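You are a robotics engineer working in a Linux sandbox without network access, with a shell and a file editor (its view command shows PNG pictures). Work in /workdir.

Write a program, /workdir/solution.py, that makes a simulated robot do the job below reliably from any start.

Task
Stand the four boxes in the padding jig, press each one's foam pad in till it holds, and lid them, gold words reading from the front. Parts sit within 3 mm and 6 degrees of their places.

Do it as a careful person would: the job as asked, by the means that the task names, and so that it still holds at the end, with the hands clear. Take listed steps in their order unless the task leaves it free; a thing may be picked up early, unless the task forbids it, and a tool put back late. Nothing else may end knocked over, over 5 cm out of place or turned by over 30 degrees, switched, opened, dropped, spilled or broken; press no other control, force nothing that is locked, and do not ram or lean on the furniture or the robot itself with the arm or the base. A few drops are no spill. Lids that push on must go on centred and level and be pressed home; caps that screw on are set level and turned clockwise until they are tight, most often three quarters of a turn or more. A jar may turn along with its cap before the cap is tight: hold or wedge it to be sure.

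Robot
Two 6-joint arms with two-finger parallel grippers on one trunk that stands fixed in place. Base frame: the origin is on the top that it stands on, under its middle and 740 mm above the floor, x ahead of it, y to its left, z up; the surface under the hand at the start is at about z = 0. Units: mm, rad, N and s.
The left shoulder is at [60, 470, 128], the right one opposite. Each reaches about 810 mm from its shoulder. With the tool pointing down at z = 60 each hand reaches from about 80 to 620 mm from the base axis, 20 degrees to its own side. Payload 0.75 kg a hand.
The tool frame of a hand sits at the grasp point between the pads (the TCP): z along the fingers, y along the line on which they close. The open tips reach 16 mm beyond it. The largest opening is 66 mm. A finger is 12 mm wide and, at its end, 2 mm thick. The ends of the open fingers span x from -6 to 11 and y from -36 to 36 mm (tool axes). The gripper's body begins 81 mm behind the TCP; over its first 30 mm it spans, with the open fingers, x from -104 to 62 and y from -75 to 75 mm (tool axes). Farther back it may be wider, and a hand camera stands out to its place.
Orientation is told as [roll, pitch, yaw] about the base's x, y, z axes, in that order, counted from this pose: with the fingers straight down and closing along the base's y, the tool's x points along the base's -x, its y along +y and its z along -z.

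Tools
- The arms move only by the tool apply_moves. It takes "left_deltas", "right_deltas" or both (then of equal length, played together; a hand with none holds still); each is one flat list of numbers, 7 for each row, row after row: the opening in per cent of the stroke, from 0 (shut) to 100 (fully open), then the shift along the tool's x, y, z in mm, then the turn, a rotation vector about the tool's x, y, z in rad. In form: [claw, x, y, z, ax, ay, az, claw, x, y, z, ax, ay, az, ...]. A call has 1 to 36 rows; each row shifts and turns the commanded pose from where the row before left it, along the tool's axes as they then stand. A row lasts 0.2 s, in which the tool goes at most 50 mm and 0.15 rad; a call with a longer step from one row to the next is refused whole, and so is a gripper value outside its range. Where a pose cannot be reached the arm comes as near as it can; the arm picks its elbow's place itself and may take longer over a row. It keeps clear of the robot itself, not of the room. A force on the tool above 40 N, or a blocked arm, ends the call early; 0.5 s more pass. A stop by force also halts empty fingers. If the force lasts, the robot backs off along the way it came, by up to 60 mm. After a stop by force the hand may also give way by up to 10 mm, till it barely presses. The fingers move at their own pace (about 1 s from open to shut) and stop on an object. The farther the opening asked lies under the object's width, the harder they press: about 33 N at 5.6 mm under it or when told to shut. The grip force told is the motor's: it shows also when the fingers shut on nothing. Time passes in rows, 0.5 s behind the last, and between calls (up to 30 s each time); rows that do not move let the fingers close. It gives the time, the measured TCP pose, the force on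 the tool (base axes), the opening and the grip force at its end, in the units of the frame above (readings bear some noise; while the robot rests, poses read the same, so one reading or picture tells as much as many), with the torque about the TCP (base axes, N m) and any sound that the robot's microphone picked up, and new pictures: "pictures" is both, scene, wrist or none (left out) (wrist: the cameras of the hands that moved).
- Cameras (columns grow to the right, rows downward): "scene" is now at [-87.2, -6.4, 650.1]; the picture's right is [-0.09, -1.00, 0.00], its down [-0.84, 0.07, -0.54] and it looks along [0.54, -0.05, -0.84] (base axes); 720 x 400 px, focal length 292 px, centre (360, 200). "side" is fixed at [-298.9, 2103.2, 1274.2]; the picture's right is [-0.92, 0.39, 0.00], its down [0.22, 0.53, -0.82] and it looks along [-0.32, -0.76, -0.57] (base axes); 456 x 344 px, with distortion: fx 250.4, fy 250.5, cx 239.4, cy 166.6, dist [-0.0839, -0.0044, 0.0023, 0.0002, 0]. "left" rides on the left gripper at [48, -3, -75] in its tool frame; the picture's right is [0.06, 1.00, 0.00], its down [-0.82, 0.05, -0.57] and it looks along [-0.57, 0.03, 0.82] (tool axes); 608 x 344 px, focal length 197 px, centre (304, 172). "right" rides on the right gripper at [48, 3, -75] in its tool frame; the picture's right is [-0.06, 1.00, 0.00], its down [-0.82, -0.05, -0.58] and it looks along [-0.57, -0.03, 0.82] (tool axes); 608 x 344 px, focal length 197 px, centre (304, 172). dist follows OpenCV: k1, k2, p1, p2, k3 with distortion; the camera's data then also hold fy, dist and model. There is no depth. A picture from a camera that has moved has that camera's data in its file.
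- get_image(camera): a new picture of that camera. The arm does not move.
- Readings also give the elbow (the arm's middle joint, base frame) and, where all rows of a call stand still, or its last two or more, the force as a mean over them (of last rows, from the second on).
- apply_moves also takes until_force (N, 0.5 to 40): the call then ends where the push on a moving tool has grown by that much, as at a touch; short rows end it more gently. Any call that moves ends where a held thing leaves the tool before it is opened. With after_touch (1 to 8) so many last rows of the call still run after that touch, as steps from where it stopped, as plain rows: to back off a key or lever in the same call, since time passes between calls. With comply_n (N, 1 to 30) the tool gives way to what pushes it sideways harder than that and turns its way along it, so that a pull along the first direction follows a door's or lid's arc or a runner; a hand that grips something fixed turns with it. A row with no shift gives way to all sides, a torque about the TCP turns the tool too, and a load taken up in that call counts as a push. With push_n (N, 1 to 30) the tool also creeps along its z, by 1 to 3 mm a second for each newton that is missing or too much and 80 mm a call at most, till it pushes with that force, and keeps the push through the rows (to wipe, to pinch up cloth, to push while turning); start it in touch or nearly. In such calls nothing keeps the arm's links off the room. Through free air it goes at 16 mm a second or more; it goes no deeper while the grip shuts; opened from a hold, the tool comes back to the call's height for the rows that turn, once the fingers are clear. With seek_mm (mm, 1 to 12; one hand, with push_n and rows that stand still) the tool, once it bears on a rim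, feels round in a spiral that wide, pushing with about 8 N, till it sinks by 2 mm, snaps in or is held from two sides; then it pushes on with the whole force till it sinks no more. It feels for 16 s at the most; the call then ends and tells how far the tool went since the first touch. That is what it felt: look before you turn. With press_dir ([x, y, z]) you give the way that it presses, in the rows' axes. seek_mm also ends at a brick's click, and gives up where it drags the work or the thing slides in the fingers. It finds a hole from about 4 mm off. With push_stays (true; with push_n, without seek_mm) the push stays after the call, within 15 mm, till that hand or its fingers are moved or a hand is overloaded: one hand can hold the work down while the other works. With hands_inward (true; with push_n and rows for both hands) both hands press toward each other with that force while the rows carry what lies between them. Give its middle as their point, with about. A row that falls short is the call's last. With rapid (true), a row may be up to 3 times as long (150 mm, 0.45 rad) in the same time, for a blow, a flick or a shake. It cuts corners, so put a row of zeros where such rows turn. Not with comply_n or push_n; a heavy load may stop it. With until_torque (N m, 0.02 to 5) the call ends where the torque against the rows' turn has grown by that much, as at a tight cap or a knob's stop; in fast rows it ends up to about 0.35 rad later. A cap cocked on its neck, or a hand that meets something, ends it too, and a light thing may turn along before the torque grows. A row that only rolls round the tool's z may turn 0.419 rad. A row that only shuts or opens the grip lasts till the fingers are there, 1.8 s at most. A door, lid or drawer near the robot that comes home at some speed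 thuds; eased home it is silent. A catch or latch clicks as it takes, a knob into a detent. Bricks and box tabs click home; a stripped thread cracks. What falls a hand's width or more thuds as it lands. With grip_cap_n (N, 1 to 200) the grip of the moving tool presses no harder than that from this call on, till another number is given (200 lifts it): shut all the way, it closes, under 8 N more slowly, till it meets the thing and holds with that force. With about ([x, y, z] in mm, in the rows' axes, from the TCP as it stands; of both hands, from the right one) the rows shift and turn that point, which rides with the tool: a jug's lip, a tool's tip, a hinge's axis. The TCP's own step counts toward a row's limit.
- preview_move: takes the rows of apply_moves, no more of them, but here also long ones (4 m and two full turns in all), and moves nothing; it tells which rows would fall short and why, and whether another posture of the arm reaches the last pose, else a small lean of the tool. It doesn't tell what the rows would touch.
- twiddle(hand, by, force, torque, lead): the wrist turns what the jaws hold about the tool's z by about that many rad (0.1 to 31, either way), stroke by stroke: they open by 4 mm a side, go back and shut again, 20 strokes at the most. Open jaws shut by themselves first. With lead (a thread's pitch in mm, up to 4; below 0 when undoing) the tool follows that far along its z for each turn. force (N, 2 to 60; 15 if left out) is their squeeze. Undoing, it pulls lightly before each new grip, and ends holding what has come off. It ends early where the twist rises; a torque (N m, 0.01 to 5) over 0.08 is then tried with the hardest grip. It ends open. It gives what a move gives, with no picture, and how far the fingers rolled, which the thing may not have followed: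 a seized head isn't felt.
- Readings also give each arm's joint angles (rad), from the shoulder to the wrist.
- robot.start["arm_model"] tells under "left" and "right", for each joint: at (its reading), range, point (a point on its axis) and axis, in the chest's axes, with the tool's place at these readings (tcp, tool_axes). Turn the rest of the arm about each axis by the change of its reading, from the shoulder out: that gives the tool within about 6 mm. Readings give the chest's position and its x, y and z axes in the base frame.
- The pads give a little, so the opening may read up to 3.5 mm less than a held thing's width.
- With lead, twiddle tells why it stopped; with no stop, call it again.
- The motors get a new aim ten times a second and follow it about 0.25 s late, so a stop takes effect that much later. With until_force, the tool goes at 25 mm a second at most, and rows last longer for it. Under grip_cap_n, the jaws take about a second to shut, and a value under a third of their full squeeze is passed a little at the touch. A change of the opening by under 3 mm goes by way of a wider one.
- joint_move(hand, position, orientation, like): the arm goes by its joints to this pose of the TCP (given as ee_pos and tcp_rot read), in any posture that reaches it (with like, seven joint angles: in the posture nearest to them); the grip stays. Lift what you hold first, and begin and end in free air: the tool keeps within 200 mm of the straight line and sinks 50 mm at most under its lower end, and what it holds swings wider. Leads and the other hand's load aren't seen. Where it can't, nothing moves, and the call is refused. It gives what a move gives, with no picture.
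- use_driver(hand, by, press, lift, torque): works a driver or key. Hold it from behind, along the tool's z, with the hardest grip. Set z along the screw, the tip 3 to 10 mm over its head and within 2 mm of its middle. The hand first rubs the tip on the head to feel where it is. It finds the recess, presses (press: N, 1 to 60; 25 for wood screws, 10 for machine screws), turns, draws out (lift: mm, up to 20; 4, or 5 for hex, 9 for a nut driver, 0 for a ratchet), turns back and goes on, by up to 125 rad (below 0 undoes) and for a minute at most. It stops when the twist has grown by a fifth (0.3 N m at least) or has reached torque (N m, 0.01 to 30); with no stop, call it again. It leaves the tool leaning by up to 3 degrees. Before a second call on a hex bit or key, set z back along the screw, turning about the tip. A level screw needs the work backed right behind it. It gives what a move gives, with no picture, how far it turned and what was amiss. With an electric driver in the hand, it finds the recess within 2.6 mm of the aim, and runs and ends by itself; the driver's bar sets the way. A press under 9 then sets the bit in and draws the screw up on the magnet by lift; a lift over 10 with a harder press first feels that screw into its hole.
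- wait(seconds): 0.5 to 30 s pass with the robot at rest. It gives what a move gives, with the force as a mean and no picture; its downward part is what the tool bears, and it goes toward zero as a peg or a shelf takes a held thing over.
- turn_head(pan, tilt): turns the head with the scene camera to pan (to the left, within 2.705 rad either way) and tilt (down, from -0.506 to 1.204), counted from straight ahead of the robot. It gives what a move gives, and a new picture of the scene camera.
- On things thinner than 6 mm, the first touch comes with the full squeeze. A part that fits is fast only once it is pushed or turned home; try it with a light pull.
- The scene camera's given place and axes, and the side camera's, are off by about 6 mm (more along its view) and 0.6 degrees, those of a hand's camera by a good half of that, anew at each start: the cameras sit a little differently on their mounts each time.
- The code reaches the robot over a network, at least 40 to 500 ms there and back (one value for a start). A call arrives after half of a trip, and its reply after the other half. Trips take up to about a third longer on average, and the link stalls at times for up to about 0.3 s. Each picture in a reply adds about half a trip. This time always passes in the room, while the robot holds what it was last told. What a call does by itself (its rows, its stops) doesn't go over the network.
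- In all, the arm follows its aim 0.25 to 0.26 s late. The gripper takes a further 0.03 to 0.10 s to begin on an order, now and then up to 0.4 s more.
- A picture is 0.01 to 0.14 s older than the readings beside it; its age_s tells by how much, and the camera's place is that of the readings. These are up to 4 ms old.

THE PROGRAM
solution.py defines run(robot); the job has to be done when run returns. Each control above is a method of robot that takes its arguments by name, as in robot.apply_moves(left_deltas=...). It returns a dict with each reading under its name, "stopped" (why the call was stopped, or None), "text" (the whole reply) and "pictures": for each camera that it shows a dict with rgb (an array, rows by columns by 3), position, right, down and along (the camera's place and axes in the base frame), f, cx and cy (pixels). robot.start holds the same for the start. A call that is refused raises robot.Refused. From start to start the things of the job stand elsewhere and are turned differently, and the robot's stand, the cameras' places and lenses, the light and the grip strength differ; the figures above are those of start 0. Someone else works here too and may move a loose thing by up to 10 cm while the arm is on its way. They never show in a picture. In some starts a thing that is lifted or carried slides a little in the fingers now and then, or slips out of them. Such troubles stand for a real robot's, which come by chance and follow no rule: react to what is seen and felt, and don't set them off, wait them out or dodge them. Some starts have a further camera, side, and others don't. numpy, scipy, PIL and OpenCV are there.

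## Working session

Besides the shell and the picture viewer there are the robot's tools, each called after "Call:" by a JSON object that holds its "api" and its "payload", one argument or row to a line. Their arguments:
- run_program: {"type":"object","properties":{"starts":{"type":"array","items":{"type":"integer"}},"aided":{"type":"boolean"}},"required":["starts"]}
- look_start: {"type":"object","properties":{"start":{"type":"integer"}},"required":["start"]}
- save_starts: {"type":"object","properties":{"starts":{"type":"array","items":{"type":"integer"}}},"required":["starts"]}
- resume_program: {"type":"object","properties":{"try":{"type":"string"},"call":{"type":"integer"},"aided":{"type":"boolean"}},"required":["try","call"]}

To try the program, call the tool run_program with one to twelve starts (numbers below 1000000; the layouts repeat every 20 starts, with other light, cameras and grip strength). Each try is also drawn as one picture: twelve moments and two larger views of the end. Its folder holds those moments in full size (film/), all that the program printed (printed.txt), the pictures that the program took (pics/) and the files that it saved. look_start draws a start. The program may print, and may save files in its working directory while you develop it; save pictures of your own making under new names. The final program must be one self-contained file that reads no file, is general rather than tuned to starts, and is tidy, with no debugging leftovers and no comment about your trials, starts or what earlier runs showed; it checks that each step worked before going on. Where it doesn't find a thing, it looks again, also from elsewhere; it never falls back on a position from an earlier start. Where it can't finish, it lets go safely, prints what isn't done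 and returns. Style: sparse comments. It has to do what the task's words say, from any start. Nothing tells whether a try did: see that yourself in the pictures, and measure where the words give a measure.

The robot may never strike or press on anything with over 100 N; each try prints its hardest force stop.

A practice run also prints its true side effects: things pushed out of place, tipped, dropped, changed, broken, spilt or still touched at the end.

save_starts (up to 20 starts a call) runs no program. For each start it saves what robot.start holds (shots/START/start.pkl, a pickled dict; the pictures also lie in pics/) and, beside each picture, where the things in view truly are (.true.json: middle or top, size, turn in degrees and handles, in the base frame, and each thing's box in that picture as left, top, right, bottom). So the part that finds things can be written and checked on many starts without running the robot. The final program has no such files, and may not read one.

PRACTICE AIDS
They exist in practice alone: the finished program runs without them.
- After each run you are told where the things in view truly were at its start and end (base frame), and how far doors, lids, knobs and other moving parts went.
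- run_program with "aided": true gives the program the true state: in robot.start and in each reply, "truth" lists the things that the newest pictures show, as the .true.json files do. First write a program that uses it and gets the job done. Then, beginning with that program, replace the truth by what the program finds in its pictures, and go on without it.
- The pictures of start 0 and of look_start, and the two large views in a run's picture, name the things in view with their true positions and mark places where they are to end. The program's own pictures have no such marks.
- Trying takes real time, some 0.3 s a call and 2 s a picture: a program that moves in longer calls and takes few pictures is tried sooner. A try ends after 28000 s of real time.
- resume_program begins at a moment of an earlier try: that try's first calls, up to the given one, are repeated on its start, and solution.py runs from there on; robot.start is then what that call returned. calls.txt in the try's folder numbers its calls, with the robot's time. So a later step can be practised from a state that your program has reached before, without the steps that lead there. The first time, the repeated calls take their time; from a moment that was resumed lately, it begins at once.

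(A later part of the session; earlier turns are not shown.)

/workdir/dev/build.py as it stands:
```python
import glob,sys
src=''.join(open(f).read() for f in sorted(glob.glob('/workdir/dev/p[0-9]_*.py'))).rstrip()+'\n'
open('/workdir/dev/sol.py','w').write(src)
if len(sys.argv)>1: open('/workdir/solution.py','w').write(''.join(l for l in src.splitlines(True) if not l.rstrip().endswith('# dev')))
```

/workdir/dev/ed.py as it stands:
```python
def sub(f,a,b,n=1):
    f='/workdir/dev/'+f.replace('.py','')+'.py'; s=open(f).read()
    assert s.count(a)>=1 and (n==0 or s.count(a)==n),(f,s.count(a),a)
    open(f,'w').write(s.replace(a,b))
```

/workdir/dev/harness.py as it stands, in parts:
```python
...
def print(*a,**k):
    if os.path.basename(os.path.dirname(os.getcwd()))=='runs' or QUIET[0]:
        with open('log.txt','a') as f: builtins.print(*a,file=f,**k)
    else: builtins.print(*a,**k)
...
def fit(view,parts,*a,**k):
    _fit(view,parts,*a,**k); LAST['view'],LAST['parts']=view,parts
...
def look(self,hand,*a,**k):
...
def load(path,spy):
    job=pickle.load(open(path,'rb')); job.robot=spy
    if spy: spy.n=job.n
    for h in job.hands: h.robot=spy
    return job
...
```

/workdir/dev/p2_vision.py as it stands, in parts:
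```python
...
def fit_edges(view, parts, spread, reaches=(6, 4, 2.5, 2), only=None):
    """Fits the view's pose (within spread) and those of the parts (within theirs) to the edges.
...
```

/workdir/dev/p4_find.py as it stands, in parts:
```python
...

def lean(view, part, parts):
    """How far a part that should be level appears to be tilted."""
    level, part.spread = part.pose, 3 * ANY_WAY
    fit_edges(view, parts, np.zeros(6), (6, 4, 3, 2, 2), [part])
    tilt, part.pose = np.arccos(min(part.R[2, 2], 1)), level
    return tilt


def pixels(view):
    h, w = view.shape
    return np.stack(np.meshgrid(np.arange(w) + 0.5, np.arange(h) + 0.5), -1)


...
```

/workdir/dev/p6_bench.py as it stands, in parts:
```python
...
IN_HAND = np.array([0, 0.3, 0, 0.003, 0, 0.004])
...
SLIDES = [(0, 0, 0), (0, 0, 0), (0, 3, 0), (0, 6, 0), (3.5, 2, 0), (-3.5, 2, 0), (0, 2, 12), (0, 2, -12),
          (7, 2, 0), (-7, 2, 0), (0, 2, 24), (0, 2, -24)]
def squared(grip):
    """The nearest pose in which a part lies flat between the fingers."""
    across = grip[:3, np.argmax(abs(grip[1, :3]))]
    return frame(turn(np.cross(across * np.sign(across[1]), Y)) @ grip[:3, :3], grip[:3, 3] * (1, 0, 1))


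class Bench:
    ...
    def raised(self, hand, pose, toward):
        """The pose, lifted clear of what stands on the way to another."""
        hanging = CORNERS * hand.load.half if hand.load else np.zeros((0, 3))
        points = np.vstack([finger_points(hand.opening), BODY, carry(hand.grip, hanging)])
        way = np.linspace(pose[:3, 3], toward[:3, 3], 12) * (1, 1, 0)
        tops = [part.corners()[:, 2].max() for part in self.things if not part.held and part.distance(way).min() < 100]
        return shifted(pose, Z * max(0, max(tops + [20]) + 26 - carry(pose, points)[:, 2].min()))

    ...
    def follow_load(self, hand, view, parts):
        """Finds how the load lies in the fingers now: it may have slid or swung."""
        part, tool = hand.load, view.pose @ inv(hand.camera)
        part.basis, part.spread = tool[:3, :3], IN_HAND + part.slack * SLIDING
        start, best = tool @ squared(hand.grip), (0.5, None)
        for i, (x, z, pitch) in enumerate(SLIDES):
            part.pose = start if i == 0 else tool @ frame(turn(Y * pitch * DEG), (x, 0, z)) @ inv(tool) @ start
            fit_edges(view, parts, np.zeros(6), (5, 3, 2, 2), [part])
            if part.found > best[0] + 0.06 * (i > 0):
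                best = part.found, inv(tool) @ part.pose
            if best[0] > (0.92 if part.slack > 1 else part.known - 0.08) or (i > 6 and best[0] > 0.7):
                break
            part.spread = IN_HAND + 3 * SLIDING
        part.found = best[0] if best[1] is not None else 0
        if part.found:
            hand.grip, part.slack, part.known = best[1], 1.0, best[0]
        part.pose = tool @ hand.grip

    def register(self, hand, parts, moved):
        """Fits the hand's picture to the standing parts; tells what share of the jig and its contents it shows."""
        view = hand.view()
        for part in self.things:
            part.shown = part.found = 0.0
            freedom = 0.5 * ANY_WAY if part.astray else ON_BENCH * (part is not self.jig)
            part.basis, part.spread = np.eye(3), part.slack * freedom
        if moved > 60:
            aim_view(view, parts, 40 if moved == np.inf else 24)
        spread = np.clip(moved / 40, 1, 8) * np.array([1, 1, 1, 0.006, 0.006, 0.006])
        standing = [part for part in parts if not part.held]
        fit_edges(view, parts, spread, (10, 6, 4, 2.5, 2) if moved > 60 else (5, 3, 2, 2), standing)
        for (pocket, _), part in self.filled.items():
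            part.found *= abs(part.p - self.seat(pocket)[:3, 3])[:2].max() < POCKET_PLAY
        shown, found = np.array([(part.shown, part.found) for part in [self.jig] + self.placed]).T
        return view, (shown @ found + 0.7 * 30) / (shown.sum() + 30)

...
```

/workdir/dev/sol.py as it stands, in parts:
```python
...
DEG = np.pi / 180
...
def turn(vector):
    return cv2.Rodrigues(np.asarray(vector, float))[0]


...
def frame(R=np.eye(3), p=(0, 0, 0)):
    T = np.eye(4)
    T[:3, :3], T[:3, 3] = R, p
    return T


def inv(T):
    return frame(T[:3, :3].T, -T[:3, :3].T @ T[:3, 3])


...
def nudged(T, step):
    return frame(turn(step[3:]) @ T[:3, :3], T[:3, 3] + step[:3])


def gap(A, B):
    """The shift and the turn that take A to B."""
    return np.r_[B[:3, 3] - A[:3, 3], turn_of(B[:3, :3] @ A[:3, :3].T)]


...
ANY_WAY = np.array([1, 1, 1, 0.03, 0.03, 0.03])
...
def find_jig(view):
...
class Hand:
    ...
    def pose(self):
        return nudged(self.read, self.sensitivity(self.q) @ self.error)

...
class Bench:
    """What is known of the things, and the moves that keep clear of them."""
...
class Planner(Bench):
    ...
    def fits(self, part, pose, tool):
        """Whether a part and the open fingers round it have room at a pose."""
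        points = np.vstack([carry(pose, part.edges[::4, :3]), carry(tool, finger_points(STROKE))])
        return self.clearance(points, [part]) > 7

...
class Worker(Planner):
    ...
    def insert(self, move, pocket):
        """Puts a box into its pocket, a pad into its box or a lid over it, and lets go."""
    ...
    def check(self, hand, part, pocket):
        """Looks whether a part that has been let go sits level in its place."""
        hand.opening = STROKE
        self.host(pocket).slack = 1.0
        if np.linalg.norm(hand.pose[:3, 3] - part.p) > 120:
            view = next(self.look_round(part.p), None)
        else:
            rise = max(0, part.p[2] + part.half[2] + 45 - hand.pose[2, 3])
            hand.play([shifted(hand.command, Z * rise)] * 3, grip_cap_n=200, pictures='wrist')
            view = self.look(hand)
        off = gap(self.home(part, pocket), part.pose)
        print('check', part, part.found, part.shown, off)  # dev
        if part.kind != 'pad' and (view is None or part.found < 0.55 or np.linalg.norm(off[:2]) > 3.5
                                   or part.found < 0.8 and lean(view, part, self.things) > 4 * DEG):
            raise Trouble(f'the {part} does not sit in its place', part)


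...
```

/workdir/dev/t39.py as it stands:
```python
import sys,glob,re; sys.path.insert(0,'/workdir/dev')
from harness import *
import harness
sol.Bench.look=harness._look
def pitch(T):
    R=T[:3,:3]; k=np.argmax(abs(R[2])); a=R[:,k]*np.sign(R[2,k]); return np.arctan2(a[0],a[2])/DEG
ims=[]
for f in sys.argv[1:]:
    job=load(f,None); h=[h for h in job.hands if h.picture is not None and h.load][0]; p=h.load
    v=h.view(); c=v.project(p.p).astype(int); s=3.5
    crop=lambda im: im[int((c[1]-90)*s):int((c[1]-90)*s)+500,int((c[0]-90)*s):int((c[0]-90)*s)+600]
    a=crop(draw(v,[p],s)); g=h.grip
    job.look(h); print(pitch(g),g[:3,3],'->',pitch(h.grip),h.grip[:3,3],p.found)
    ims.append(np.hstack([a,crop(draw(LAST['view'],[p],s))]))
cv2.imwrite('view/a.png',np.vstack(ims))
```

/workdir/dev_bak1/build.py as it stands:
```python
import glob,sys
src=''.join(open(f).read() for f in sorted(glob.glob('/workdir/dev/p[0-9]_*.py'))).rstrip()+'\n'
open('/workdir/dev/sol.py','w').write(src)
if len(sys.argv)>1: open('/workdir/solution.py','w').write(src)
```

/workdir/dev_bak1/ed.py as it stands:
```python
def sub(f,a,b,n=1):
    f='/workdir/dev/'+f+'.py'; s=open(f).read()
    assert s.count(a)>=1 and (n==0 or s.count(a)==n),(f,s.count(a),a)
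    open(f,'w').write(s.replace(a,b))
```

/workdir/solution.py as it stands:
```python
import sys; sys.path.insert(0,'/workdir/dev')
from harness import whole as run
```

```bash
cd /workdir && python3 - <<'E'
import sys,re; sys.path.insert(0,'dev')
from ed import sub
sub('p6_bench','''IN_HAND = np.array([0, 0.3, 0, 0.003, 0, 0.004])
SLIDING = np.array([1, 0, 1, 0, 0.04, 0])
''','''IN_HAND = np.array([0, 0.5, 0, 0.008, 0, 0.015])
CREEPING = np.array([1, 0, 1, 0, 0.012, 0])
SLIPPING = np.array([3, 0, 3, 0, 0.12, 0])
''')
sub('p6_bench','part.slack * SLIDING','part.slack * CREEPING')
sub('p6_bench','IN_HAND + 3 * SLIDING','IN_HAND + SLIPPING')
E
python3 dev/build.py; python3 dev/t38.py pass | grep -v second; cat > dev/t41.py <<'E'
import sys,glob,re; sys.path.insert(0,'/workdir/dev')
from harness import *
import harness
from multiprocessing import Pool
sol.Bench.look=harness._look
def one(a):
    f,name=a; job=load(f,None)
    for h in job.hands: h.__dict__.setdefault('trusted',h.error)
    h=[h for h in job.hands if h.picture is not None and not h.parked][0]
    p=min([q for q in job.placed if str(q)==name],key=lambda q:np.linalg.norm(q.p-h.pose[:3,3]))
    v=job.look(h)
    if v is None: return
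    f0,level=p.found,p.pose; res=[]
    for ax in (0*X,X,-X,Y,-Y):
        R=turn(ax*8*DEG); p.pose=frame(R@level[:3,:3],level[:3,3]+Z*3*ax.any()); p.spread=3*ANY_WAY
        fit_edges(v,job.things,np.zeros(6),(6,4,3,2,2),[p]); res.append((p.found,np.arccos(min(p.R[2,2],1))/DEG,p.p[2]-level[2,3]))
    return f,name,f0,np.array(res)
jobs=[]
for d in sorted(glob.glob('runs/03[123]_*')):
    last=None
    for l in open(d+'/log.txt'):
        m=re.match(r'\s+look#(\d+)',l)
        if m: last=int(m[1])
        m=re.match(r'check (\w+ (box|lid))',l)
        if m: jobs.append((f'{d}/look{last:03d}.pkl',m[1]))
with Pool(2) as P: r=[x for x in P.map(one,jobs,8) if x]
pickle.dump(r,open('dev/t41.pkl','wb'))
print(len(r))
for f,name,f0,res in r:
    b=res[res[:,0].argmax()]
    if b[1]>3.5 and b[0]>f0-0.02 or f0<.82: print(f[5:-4],name,round(f0,2),'level start',res[0],'best',b)
E
python3 dev/t41.py | grep -v second
```

```text
earring box 0 (-7, 7) 24 dpitch pct [-4.23 -1.48 -0.66  0.17  1.51] dz [-0.49  0.38  1.69] found [0.76 0.86 0.99]
earring box 1 (-90, -7) 8 dpitch pct [-2.27 -1.96 -0.67  0.01  0.21] dz [-0.07  0.08  0.64] found [0.67 0.72 0.81]
earring box 1 (-7, 7) 90 dpitch pct [-1.78 -1.13 -0.27  0.05  2.76] dz [-0.42  0.09  0.98] found [0.82 0.86 0.93]
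earring lid 1 (-90, -7) 8 dpitch pct [-0.88 -0.61 -0.29  0.39  0.41] dz [-0.45 -0.16  0.16] found [0.99 0.99 1.  ]
earring lid 1 (-7, 7) 83 dpitch pct [-1.01 -0.47 -0.08  0.36  0.99] dz [-0.29 -0.04  0.14] found [0.77 0.97 1.  ]
ring box 0 (-90, -7) 51 dpitch pct [-10.66  -3.05   0.51   3.77   4.51] dz [-0.63  0.74  1.55] found [0.78 0.87 0.95]
ring box 1 (-90, -7) 9 dpitch pct [-1.42 -1.11 -0.08  0.79  3.16] dz [-0.4  -0.05  0.19] found [0.94 0.94 0.96]
ring box 1 (-7, 7) 80 dpitch pct [-12.98  -1.04  -0.45   0.74   1.45] dz [-0.79  0.17  1.23] found [0.7  0.78 0.87]
ring box 1 (7, 90) 4 dpitch pct [-0.91 -0.9  -0.63 -0.29 -0.25] dz [0.15 0.33 0.42] found [0.84 0.84 0.88]
ring lid 1 (-90, -7) 17 dpitch pct [-0.38 -0.23  0.08  0.28  0.37] dz [-0.21 -0.    0.15] found [0.93 0.96 1.  ]
ring lid 1 (-7, 7) 63 dpitch pct [-21.95  -0.53  -0.21   0.2    1.76] dz [-0.51 -0.07  0.12] found [0.73 0.94 0.99]
ring lid 1 (7, 90) 6 dpitch pct [-0.37 -0.31 -0.07  0.71  1.28] dz [-0.47 -0.24  0.07] found [1. 1. 1.]
286
031_start37/look099 earring box 0.95 level start [0.95 4.83 0.77] best [0.95 5.07 0.93]
031_start37/look127 earring box 0.91 level start [ 0.9   1.59 -0.02] best [0.91 4.72 1.26]
031_start38/look079 earring box 0.86 level start [0.81 5.49 1.33] best [0.94 9.34 2.46]
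031_start38/look103 earring box 0.86 level start [0.87 1.83 1.86] best [0.88 5.86 2.69]
031_start39/look072 ring box 0.97 level start [ 0.96  1.41 -0.07] best [0.97 5.23 1.01]
031_start40/look143 earring box 0.93 level start [0.98 5.08 0.61] best [0.98 5.08 0.61]
031_start44/look106 earring box 0.9 level start [0.97 6.32 0.52] best [0.98 8.13 0.95]
031_start45/look107 earring box 0.93 level start [ 0.88  2.11 -1.5 ] best [0.97 4.87 0.45]
031_start46/look310 earring lid 1.0 level start [ 0.98  3.58 -0.29] best [ 1.    5.69 -0.19]
031_start55/look035 ring box 0.59 level start [0.99 7.49 2.31] best [1.   7.34 2.35]
032_start56/look030 ring box 0.71 level start [0.95 4.28 3.96] best [0.97 7.61 4.51]
032_start57/look094 earring box 0.95 level start [0.97 3.67 0.62] best [0.97 4.95 1.07]
032_start58/look129 earring box 0.86 level start [0.91 1.8  0.7 ] best [0.93 6.22 1.43]
032_start61/look078 ring box 0.91 level start [ 0.99  1.93 -3.23] best [ 1.    4.88 -2.66]
032_start62/look030 ring box 0.95 level start [ 0.94  3.38 -0.8 ] best [ 0.95  3.68 -0.77]
032_start63/look110 earring box 0.86 level start [0.9  4.12 0.91] best [0.9  4.12 0.91]
032_start64/look028 ring box 0.99 level start [0.98 1.18 0.65] best [0.99 3.86 1.23]
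033_start67/look043 ring box 0.99 level start [ 0.98  2.63 -2.48] best [ 1.    4.87 -2.04]
033_start67/look108 earring box 0.9 level start [0.93 5.12 0.84] best [0.96 6.09 1.16]
033_start67/look136 earring box 0.87 level start [0.95 1.53 1.  ] best [0.96 3.65 1.2 ]
033_start68/look027 ring box 1.0 level start [ 1.   4.1 -0.2] best [ 1.    3.67 -0.22]
033_start69/look068 ring box 0.98 level start [0.95 2.04 0.57] best [0.97 4.8  1.09]
033_start69/look112 earring box 0.93 level start [ 0.96  0.24 -1.05] best [ 0.98  4.33 -0.06]
033_start70/look140 earring box 0.91 level start [0.93 4.54 0.08] best [0.93 4.54 0.08]
033_start73/look030 ring box 0.99 level start [ 0.95  4.04 -0.67] best [0.99 4.41 0.11]
033_start73/look088 earring box 0.96 level start [0.97 2.56 0.69] best [0.98 4.07 1.03]
033_start76/look028 ring box 0.78 level start [0.87 2.47 4.46] best [0.98 7.79 3.72]
033_start76/look091 earring box 0.93 level start [0.97 3.58 1.16] best [0.97 3.58 1.16]
033_start77/look093 earring box 0.97 level start [ 0.95  4.74 -0.12] best [0.96 5.7  0.36]
033_start78/look064 ring box 0.94 level start [ 0.94  4.63 -0.26] best [0.98 3.6  1.5 ]
```

```bash
cd /workdir && python3 -c "
import pickle
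for x in pickle.load(open('dev/t38.pkl','rb')):
    if abs(x[4])>4: print(x[0],x[1],x[2],[round(float(a),2) for a in x[3:]])" | tee /tmp/o.txt; f=$(grep "ring box True" /tmp/o.txt | awk '{print $4}' | head -1); g=$(grep "ring box False" /tmp/o.txt | awk '{print $4}' | head -1); python3 dev/t39.py $f $g
```

```text
ring box False runs/032_start56/look100.pkl [-29.81, -10.66, -1.92, -3.46, 0.97]
ring lid True runs/032_start58/look261.pkl [-0.48, -21.95, 0.13, -1.34, 1.0]
ring box False runs/032_start60/look034.pkl [-30.13, 4.0, 0.7, 1.72, 0.88]
ring box True runs/032_start61/look111.pkl [0.19, -12.98, -6.64, 6.84, 0.79]
ring box False runs/032_start64/look036.pkl [-30.06, 4.08, 0.72, 0.58, 0.91]
earring box False runs/033_start68/look089.pkl [0.17, -4.23, -1.68, 3.15, 0.8]
ring box False runs/033_start70/look102.pkl [-30.03, -6.5, -1.27, -0.74, 0.92]
ring box False runs/033_start72/look040.pkl [-30.31, -4.89, 0.34, -0.63, 0.97]
ring box False runs/033_start72/look052.pkl [-29.61, -5.68, -1.2, -0.5, 0.94]
ring box False runs/033_start73/look038.pkl [-29.88, 4.47, 0.13, 1.55, 0.89]
earring box False runs/033_start73/look123.pkl [-30.33, -4.38, 0.78, -0.85, 0.88]
ring box False runs/033_start75/look040.pkl [-30.36, 4.51, 0.47, 1.46, 0.88]
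0.19271970118370038 [ 2.35 -0.   14.22] -> -12.790147166476048 [-4.29 -0.15 21.06] 0.7921403314745609
-29.80960024027667 [ 5.46 -0.    7.39] -> -40.46939099311032 [ 3.54 -0.23  3.93] 0.9743589743589743
```

View /workdir/view/a.png

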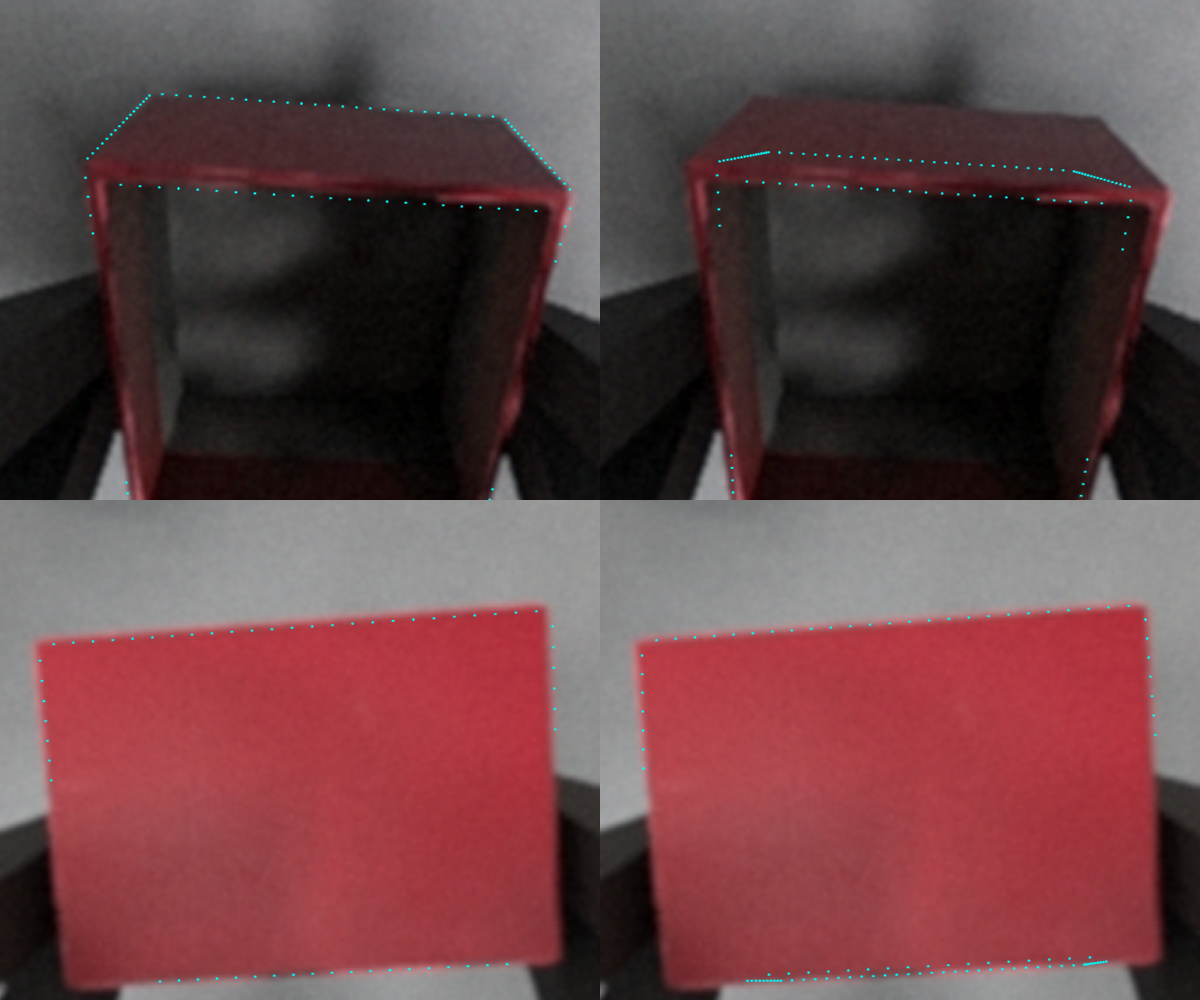

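```bash
cd /workdir && python3 - <<'E'
import sys,re; sys.path.insert(0,'dev')
from ed import sub
s=open('dev/p6_bench.py').read()
a=s.index("        start, best = tool @ squared(hand.grip), (0.5, None)"); b=s.index("    def register")
s=s[:a]+'''        start, fits = tool @ squared(hand.grip), []
        for i, (x, z, pitch) in enumerate(SLIDES):
            part.pose = tool @ frame(turn(Y * pitch * DEG), (x, 0, z)) @ inv(tool) @ start
            fit_edges(view, parts, np.zeros(6), (5, 3, 2, 2), [part])
            doubt = 0.04 * (i > 0) + 0.007 * np.linalg.norm(gap(start, part.pose) * (1, 1, 1, 45, 45, 45))
            fits.append((part.found - doubt, part.found, inv(tool) @ part.pose))
            _, part.found, grip = max(fits, key=lambda fit: fit[0])
            if part.found > (0.92 if part.slack > 1 else part.known - 0.08) or (i > 6 and part.found > 0.7):
                break
            part.spread = IN_HAND + SLIPPING
        if part.found > 0.5:
            hand.grip, part.slack, part.known = grip, 1.0, part.found
        part.pose = tool @ hand.grip

'''+s[b:]
open('dev/p6_bench.py','w').write(s)
s=open('dev/p4_find.py').read()
a=s.index("def lean"); b=s.index("def pixels")
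s=s[:a]+'''def cocked(view, part, parts):
    """Whether a part that should be level fits its picture clearly better with one edge raised."""
    level, found, tilted = part.pose, part.found, 0.0
    for axis in (X, -X, Y, -Y):
        part.pose, part.spread = nudged(level, np.r_[3 * Z, 8 * DEG * axis]), 3 * ANY_WAY
        fit_edges(view, parts, np.zeros(6), (6, 4, 3, 2, 2), [part])
        tilted = max(tilted, part.found * (part.R[2, 2] < np.cos(4 * DEG)))
    part.pose, part.found = level, found
    return tilted > found + 0.14


'''+s[b:]
open('dev/p4_find.py','w').write(s)
sub('p8_job',"or part.found < 0.8 and lean(view, part, self.things) > 4 * DEG):","or cocked(view, part, self.things)):")
E
python3 dev/build.py; cat > dev/t42.py <<'E'
import sys,glob,re; sys.path.insert(0,'/workdir/dev')
from harness import *
import harness, sol_old
from multiprocessing import Pool
sol.Bench.look=harness._look
NEW=sol.Bench.follow_load
def one(f):
    out=[]
    for fl in (sol_old.Bench.follow_load,NEW):
        job=load(f,None)
        hs=[h for h in job.hands if h.picture is not None and h.load]
        if not hs: return
        h=hs[0]; p=h.load; g=h.grip; slack=p.slack
        sol.Bench.follow_load=fl; job.look(h); out.append((h.grip,p.found))
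    d=gap(out[0][0],out[1][0])
    k=lambda T:np.r_[gap(g,T)[[0,2]],gap(g,T)[4]/DEG].round(1)
    if abs(d[:3]).max()>1.5 or abs(d[3:]).max()>3*DEG or (out[0][1]>.5)!=(out[1][1]>.5):
        return f'{f[5:-4]} {p} up{int(p.upright)} slack {slack} old {k(out[0][0])} {out[0][1]:.2f} new {k(out[1][0])} {out[1][1]:.2f}'
    return ''
fs=sorted(glob.glob('runs/03[23]*/look*.pkl'))
with Pool(2) as P: r=[x for x in P.map(one,fs,16) if x is not None]
print(len(r)); print('\n'.join(x for x in r if x))
E
time python3 dev/t42.py | grep -v second
```

```text
1554
032_start56/look021 ring box up1 slack 2.0 old [-0.9  0.8 -4. ] 0.84 new [ 0.4 -0.3 -0.6] 1.00
032_start56/look086 ring box up0 slack 2.0 old [0.5 0.7 3.6] 0.86 new [ 0.4 -0.5  0.4] 0.78
032_start61/look055 ring box up0 slack 2.0 old [-1.6 -1.5 -5.8] 0.98 new [-0.1  0.1 -0.1] 0.91
032_start61/look155 earring box up0 slack 2.0 old [-3.5  2.4 -2.9] 0.81 new [-1.1 -0.4 -0. ] 0.95
032_start64/look037 ring box up0 slack 1.0 old [ 0.5  1.9 -3.6] 0.99 new [ 0.6  2.9 -0.6] 0.95
032_start64/look138 earring box up1 slack 1.0 old [ 4.2 11.1  4.4] 0.59 new [4.3 9.3 4.5] 0.58
033_start67/look116 earring box up0 slack 2.0 old [-1.6  0.9 -0.4] 0.93 new [ 0.3 -0.5 -0.9] 1.00
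033_start68/look089 earring box up0 slack 2.0 old [-0.6  1.2 -0.7] 0.77 new [ 1.4  3.4 -4.2] 0.80
033_start70/look102 ring box up0 slack 2.0 old [0.8 1.  2. ] 0.95 new [-1.3 -0.7 -6.5] 0.92
033_start72/look052 ring box up0 slack 2.0 old [0.6 1.3 1.7] 0.91 new [-1.2 -0.5 -5.7] 0.94
033_start76/look021 ring box up1 slack 2.0 old [-1.1  0.9 -4.4] 0.92 new [ 0.1  0.1 -1. ] 0.98
real	4m17.963s
user	8m23.559s
sys	0m2.610s
```

```bash
cd /workdir && python3 dev/build.py final && cat > dev/lint.py <<'E'
import ast,re,collections
src=open('/workdir/solution.py').read(); t=ast.parse(src)
words=collections.Counter(re.findall(r'\w+',src))
for n in ast.walk(t):
    if isinstance(n,(ast.FunctionDef,ast.ClassDef)) and words[n.name]<2 and n.name!='run': print('unused def',n.name)
    if isinstance(n,ast.FunctionDef):
        st={x.id for x in ast.walk(n) if isinstance(x,ast.Name) and isinstance(x.ctx,ast.Store)}|{a.arg for a in n.args.args}
        ld={x.id for x in ast.walk(n) if isinstance(x,ast.Name) and isinstance(x.ctx,ast.Load)}
        u=st-ld-{'_','self'}
        if u: print('unused local',n.name,u)
st={x.attr for x in ast.walk(t) if isinstance(x,ast.Attribute) and isinstance(x.ctx,ast.Store)}
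ld={x.attr for x in ast.walk(t) if isinstance(x,ast.Attribute) and isinstance(x.ctx,ast.Load)}
print('attrs',st-ld)
for n in t.body:
    if isinstance(n,ast.Assign):
        for x in ast.walk(n.targets[0]):
            if isinstance(x,ast.Name) and words[x.id]<2: print('const',x.id)
for i,l in enumerate(src.splitlines(),1):
    if len(l)>120: print('long',i,len(l),l.strip()[:60])
print(len(src.splitlines()),'lines'); print([l.strip() for l in src.splitlines() if 'print' in l and 'print(' in l])
E
python3 dev/lint.py; sed -n '28,$p' dev/p1_base.py; cat dev/p3_arm.py; sed -n '/    def hides/,/^class View/p' dev/p2_vision.py
```

```text
unused local blobs {'count'}
unused def __str__
attrs set()
long 1382 121 merit = np.minimum(room, 85) - 0.04 * np.linalg.norm(grid - 
1914 lines
["print(f'The {part} is in its place.')", "print(f'Trouble: {trouble}.')", "print('Not in place: ' + ', '.join(undone) + '.' if undone else 'All four boxes are padded and lidded.')"]


def turn(vector):
    return cv2.Rodrigues(np.asarray(vector, float))[0]


def turn_of(R):
    return Rotation.from_matrix(R).as_rotvec()


def frame(R=np.eye(3), p=(0, 0, 0)):
    T = np.eye(4)
    T[:3, :3], T[:3, 3] = R, p
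    return T


def inv(T):
    return frame(T[:3, :3].T, -T[:3, :3].T @ T[:3, 3])


def carry(T, points):
    return np.asarray(points, float) @ T[:3, :3].T + T[:3, 3]


def shifted(T, d):
    return frame(T[:3, :3], T[:3, 3] + d)


def nudged(T, step):
    return frame(turn(step[3:]) @ T[:3, :3], T[:3, 3] + step[:3])


def gap(A, B):
    """The shift and the turn that take A to B."""
    return np.r_[B[:3, 3] - A[:3, 3], turn_of(B[:3, :3] @ A[:3, :3].T)]


def ramp(v, a, b):
    return np.clip((v - a) / (b - a), 0, 1)


def wrap(angle, period=2 * np.pi):
    return (angle + period / 2) % period - period / 2


# ---------------------------------------------------------------- kinematics

JOINTS = [0, 1, 3, 4, 5, 6]


class Chain:
    def __init__(self, model, chest):
        self.at, self.limits, self.points, self.axes = (
            np.array(model[key], float)[JOINTS] for key in ('at', 'range', 'point', 'axis'))
        self.axes = unit(self.axes)
        self.tool = frame(Rotation.from_matrix(np.array(model['tool_axes']).T).as_matrix(), model['tcp'])
        self.chest = chest

    def forward(self, q):
        T, axes, points = self.chest, [], []
        for axis, point, angle in zip(self.axes, self.points, q - self.at):
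            axes.append(T[:3, :3] @ axis)
            points.append(carry(T, point))
            R = turn(axis * angle)
            T = T @ frame(R, point - R @ point)
        T = T @ self.tool
        return T, np.c_[np.cross(axes, T[:3, 3] - points), axes].T, np.array(points)

    def inverse(self, goal, q):
        """The joint angles near q for a pose, and the error that is left (mm)."""
        weights = np.r_[1, 1, 1, 200, 200, 200]
        for _ in range(40):
            T, J, _ = self.forward(q)
            error, J = gap(T, goal) * weights, J * weights[:, None]
            if np.linalg.norm(error) < 0.02:
                break
            step = np.linalg.solve(J.T @ J + 9 * np.eye(6), J.T @ error)
            q = np.clip(q + step * min(1, 0.4 / abs(step).max()), *self.limits.T)
        return q, np.linalg.norm(error)


    def hides(self, eye, points, grow):
        back = inv(self.pose)
        o = carry(back, eye)
        d = carry(back, points) - o
        d[abs(d) < 1e-9] = 1e-9
        hidden = np.zeros(len(points), bool)
        for centre, half in self.solids:
            a, b = (centre - half - grow - o) / d, (centre + half + grow - o) / d
            near, far = np.minimum(a, b).max(1), np.maximum(a, b).min(1)
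            hidden |= (near < far) & (near > 0) & (near < 1)
        return hidden


class Fingers(Part):
    """The sharp edges of the open fingers, in the tool frame."""

    def __init__(self, pose, width):
        super().__init__('ring', 'pad', pose)
        self.solids, rows = [], []
        for s in (-1, 1):
            for a, b, out in (((9.7, 2, 12), (17.3, 17.8, -25), X), ((-2.7, -0.2, 8), (-19.3, 4.2, -40), -X)):
                a, b = (np.add(p, Y * width / 2) * (1, s, 1) for p in (a, b))
                sight = unit(np.array([48, 0, -75]) - a)
                out = unit(np.cross(sight, b - a)) * np.sign(np.cross(sight, b - a) @ (out + out[0] * s * Y))
                rows.append(edge_points(a, b, out + 0.5 * sight, out - 0.5 * sight))
        self.edges = np.vstack(rows)


# ---------------------------------------------------------------- pictures

def sample(image, uv):
    uv = np.asarray(uv, np.float32) - np.float32(0.5)
    return cv2.remap(image, uv[..., 0], uv[..., 1], cv2.INTER_LINEAR, borderMode=cv2.BORDER_REPLICATE)


def colour_classes(rgb):
    """How red, how wooden (or golden) and how dark each pixel is."""
    r, g, b = cv2.split(rgb)
    red = ramp((r - g) / (r + g + 10), 0.2, 0.34) * ramp(r - g, 10, 22)
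    wood = ramp((g - b) / (g + b + 10), 0.07, 0.13) * ramp(g - b, 8, 16) * ramp(r - g, -6, 4) * (1 - red)
    dark = ramp(np.maximum(np.maximum(r, g), b), 85, 55) * (1 - red) * (1 - wood)
    return cv2.merge([red, wood, dark])


class View:
```

```bash
cd /workdir && python3 - <<'E'
import sys,re; sys.path.insert(0,'dev')
from ed import sub
sub('p4_find','count, labels, stats, _ =','_, labels, stats, _ =')
sub('p7_plan','''        merit = np.minimum(room, 85) - 0.04 * np.linalg.norm(grid - near, axis=1) - 0.25 * abs(grid[:, 0] - 230).clip(60)
        merit -= 1e3 *''','''        merit = np.minimum(room, 85) - 0.04 * np.linalg.norm(grid - near, axis=1)
        merit -= 0.25 * abs(grid[:, 0] - 230).clip(60) + 1e3 *''')
sub('p4_find','''def find_jig(view):
''','''def find_jig(view):
    """The square wooden plate, or None."""
''')
E
python3 dev/build.py final && python3 dev/lint.py && grep -n "#" solution.py | grep -v -- "-----" ; cp solution.py final_v2.py
```

```text
unused def __str__
attrs set()
1915 lines
["print(f'The {part} is in its place.')", "print(f'Trouble: {trouble}.')", "print('Not in place: ' + ', '.join(undone) + '.' if undone else 'All four boxes are padded and lidded.')"]
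13:# Width, length, height. A lid's words stand upright toward its +y.
284:        # A face that is seen at a grazing angle mirrors the room and loses its colour.
818:# Joint travel that ends each approach, so that friction always holds the arm back the same way.
822:# A finger's outline: x, the distance outward from its pad, z.
825:# The rail, the camera, the bracket opposite to it, the fingers' roots and the wrist.
1291:# Farther than this to either side of the jig, things of other jobs may lie.
1710:        # The hand gives way a little after each press, so it may read high on a part that is home.
```

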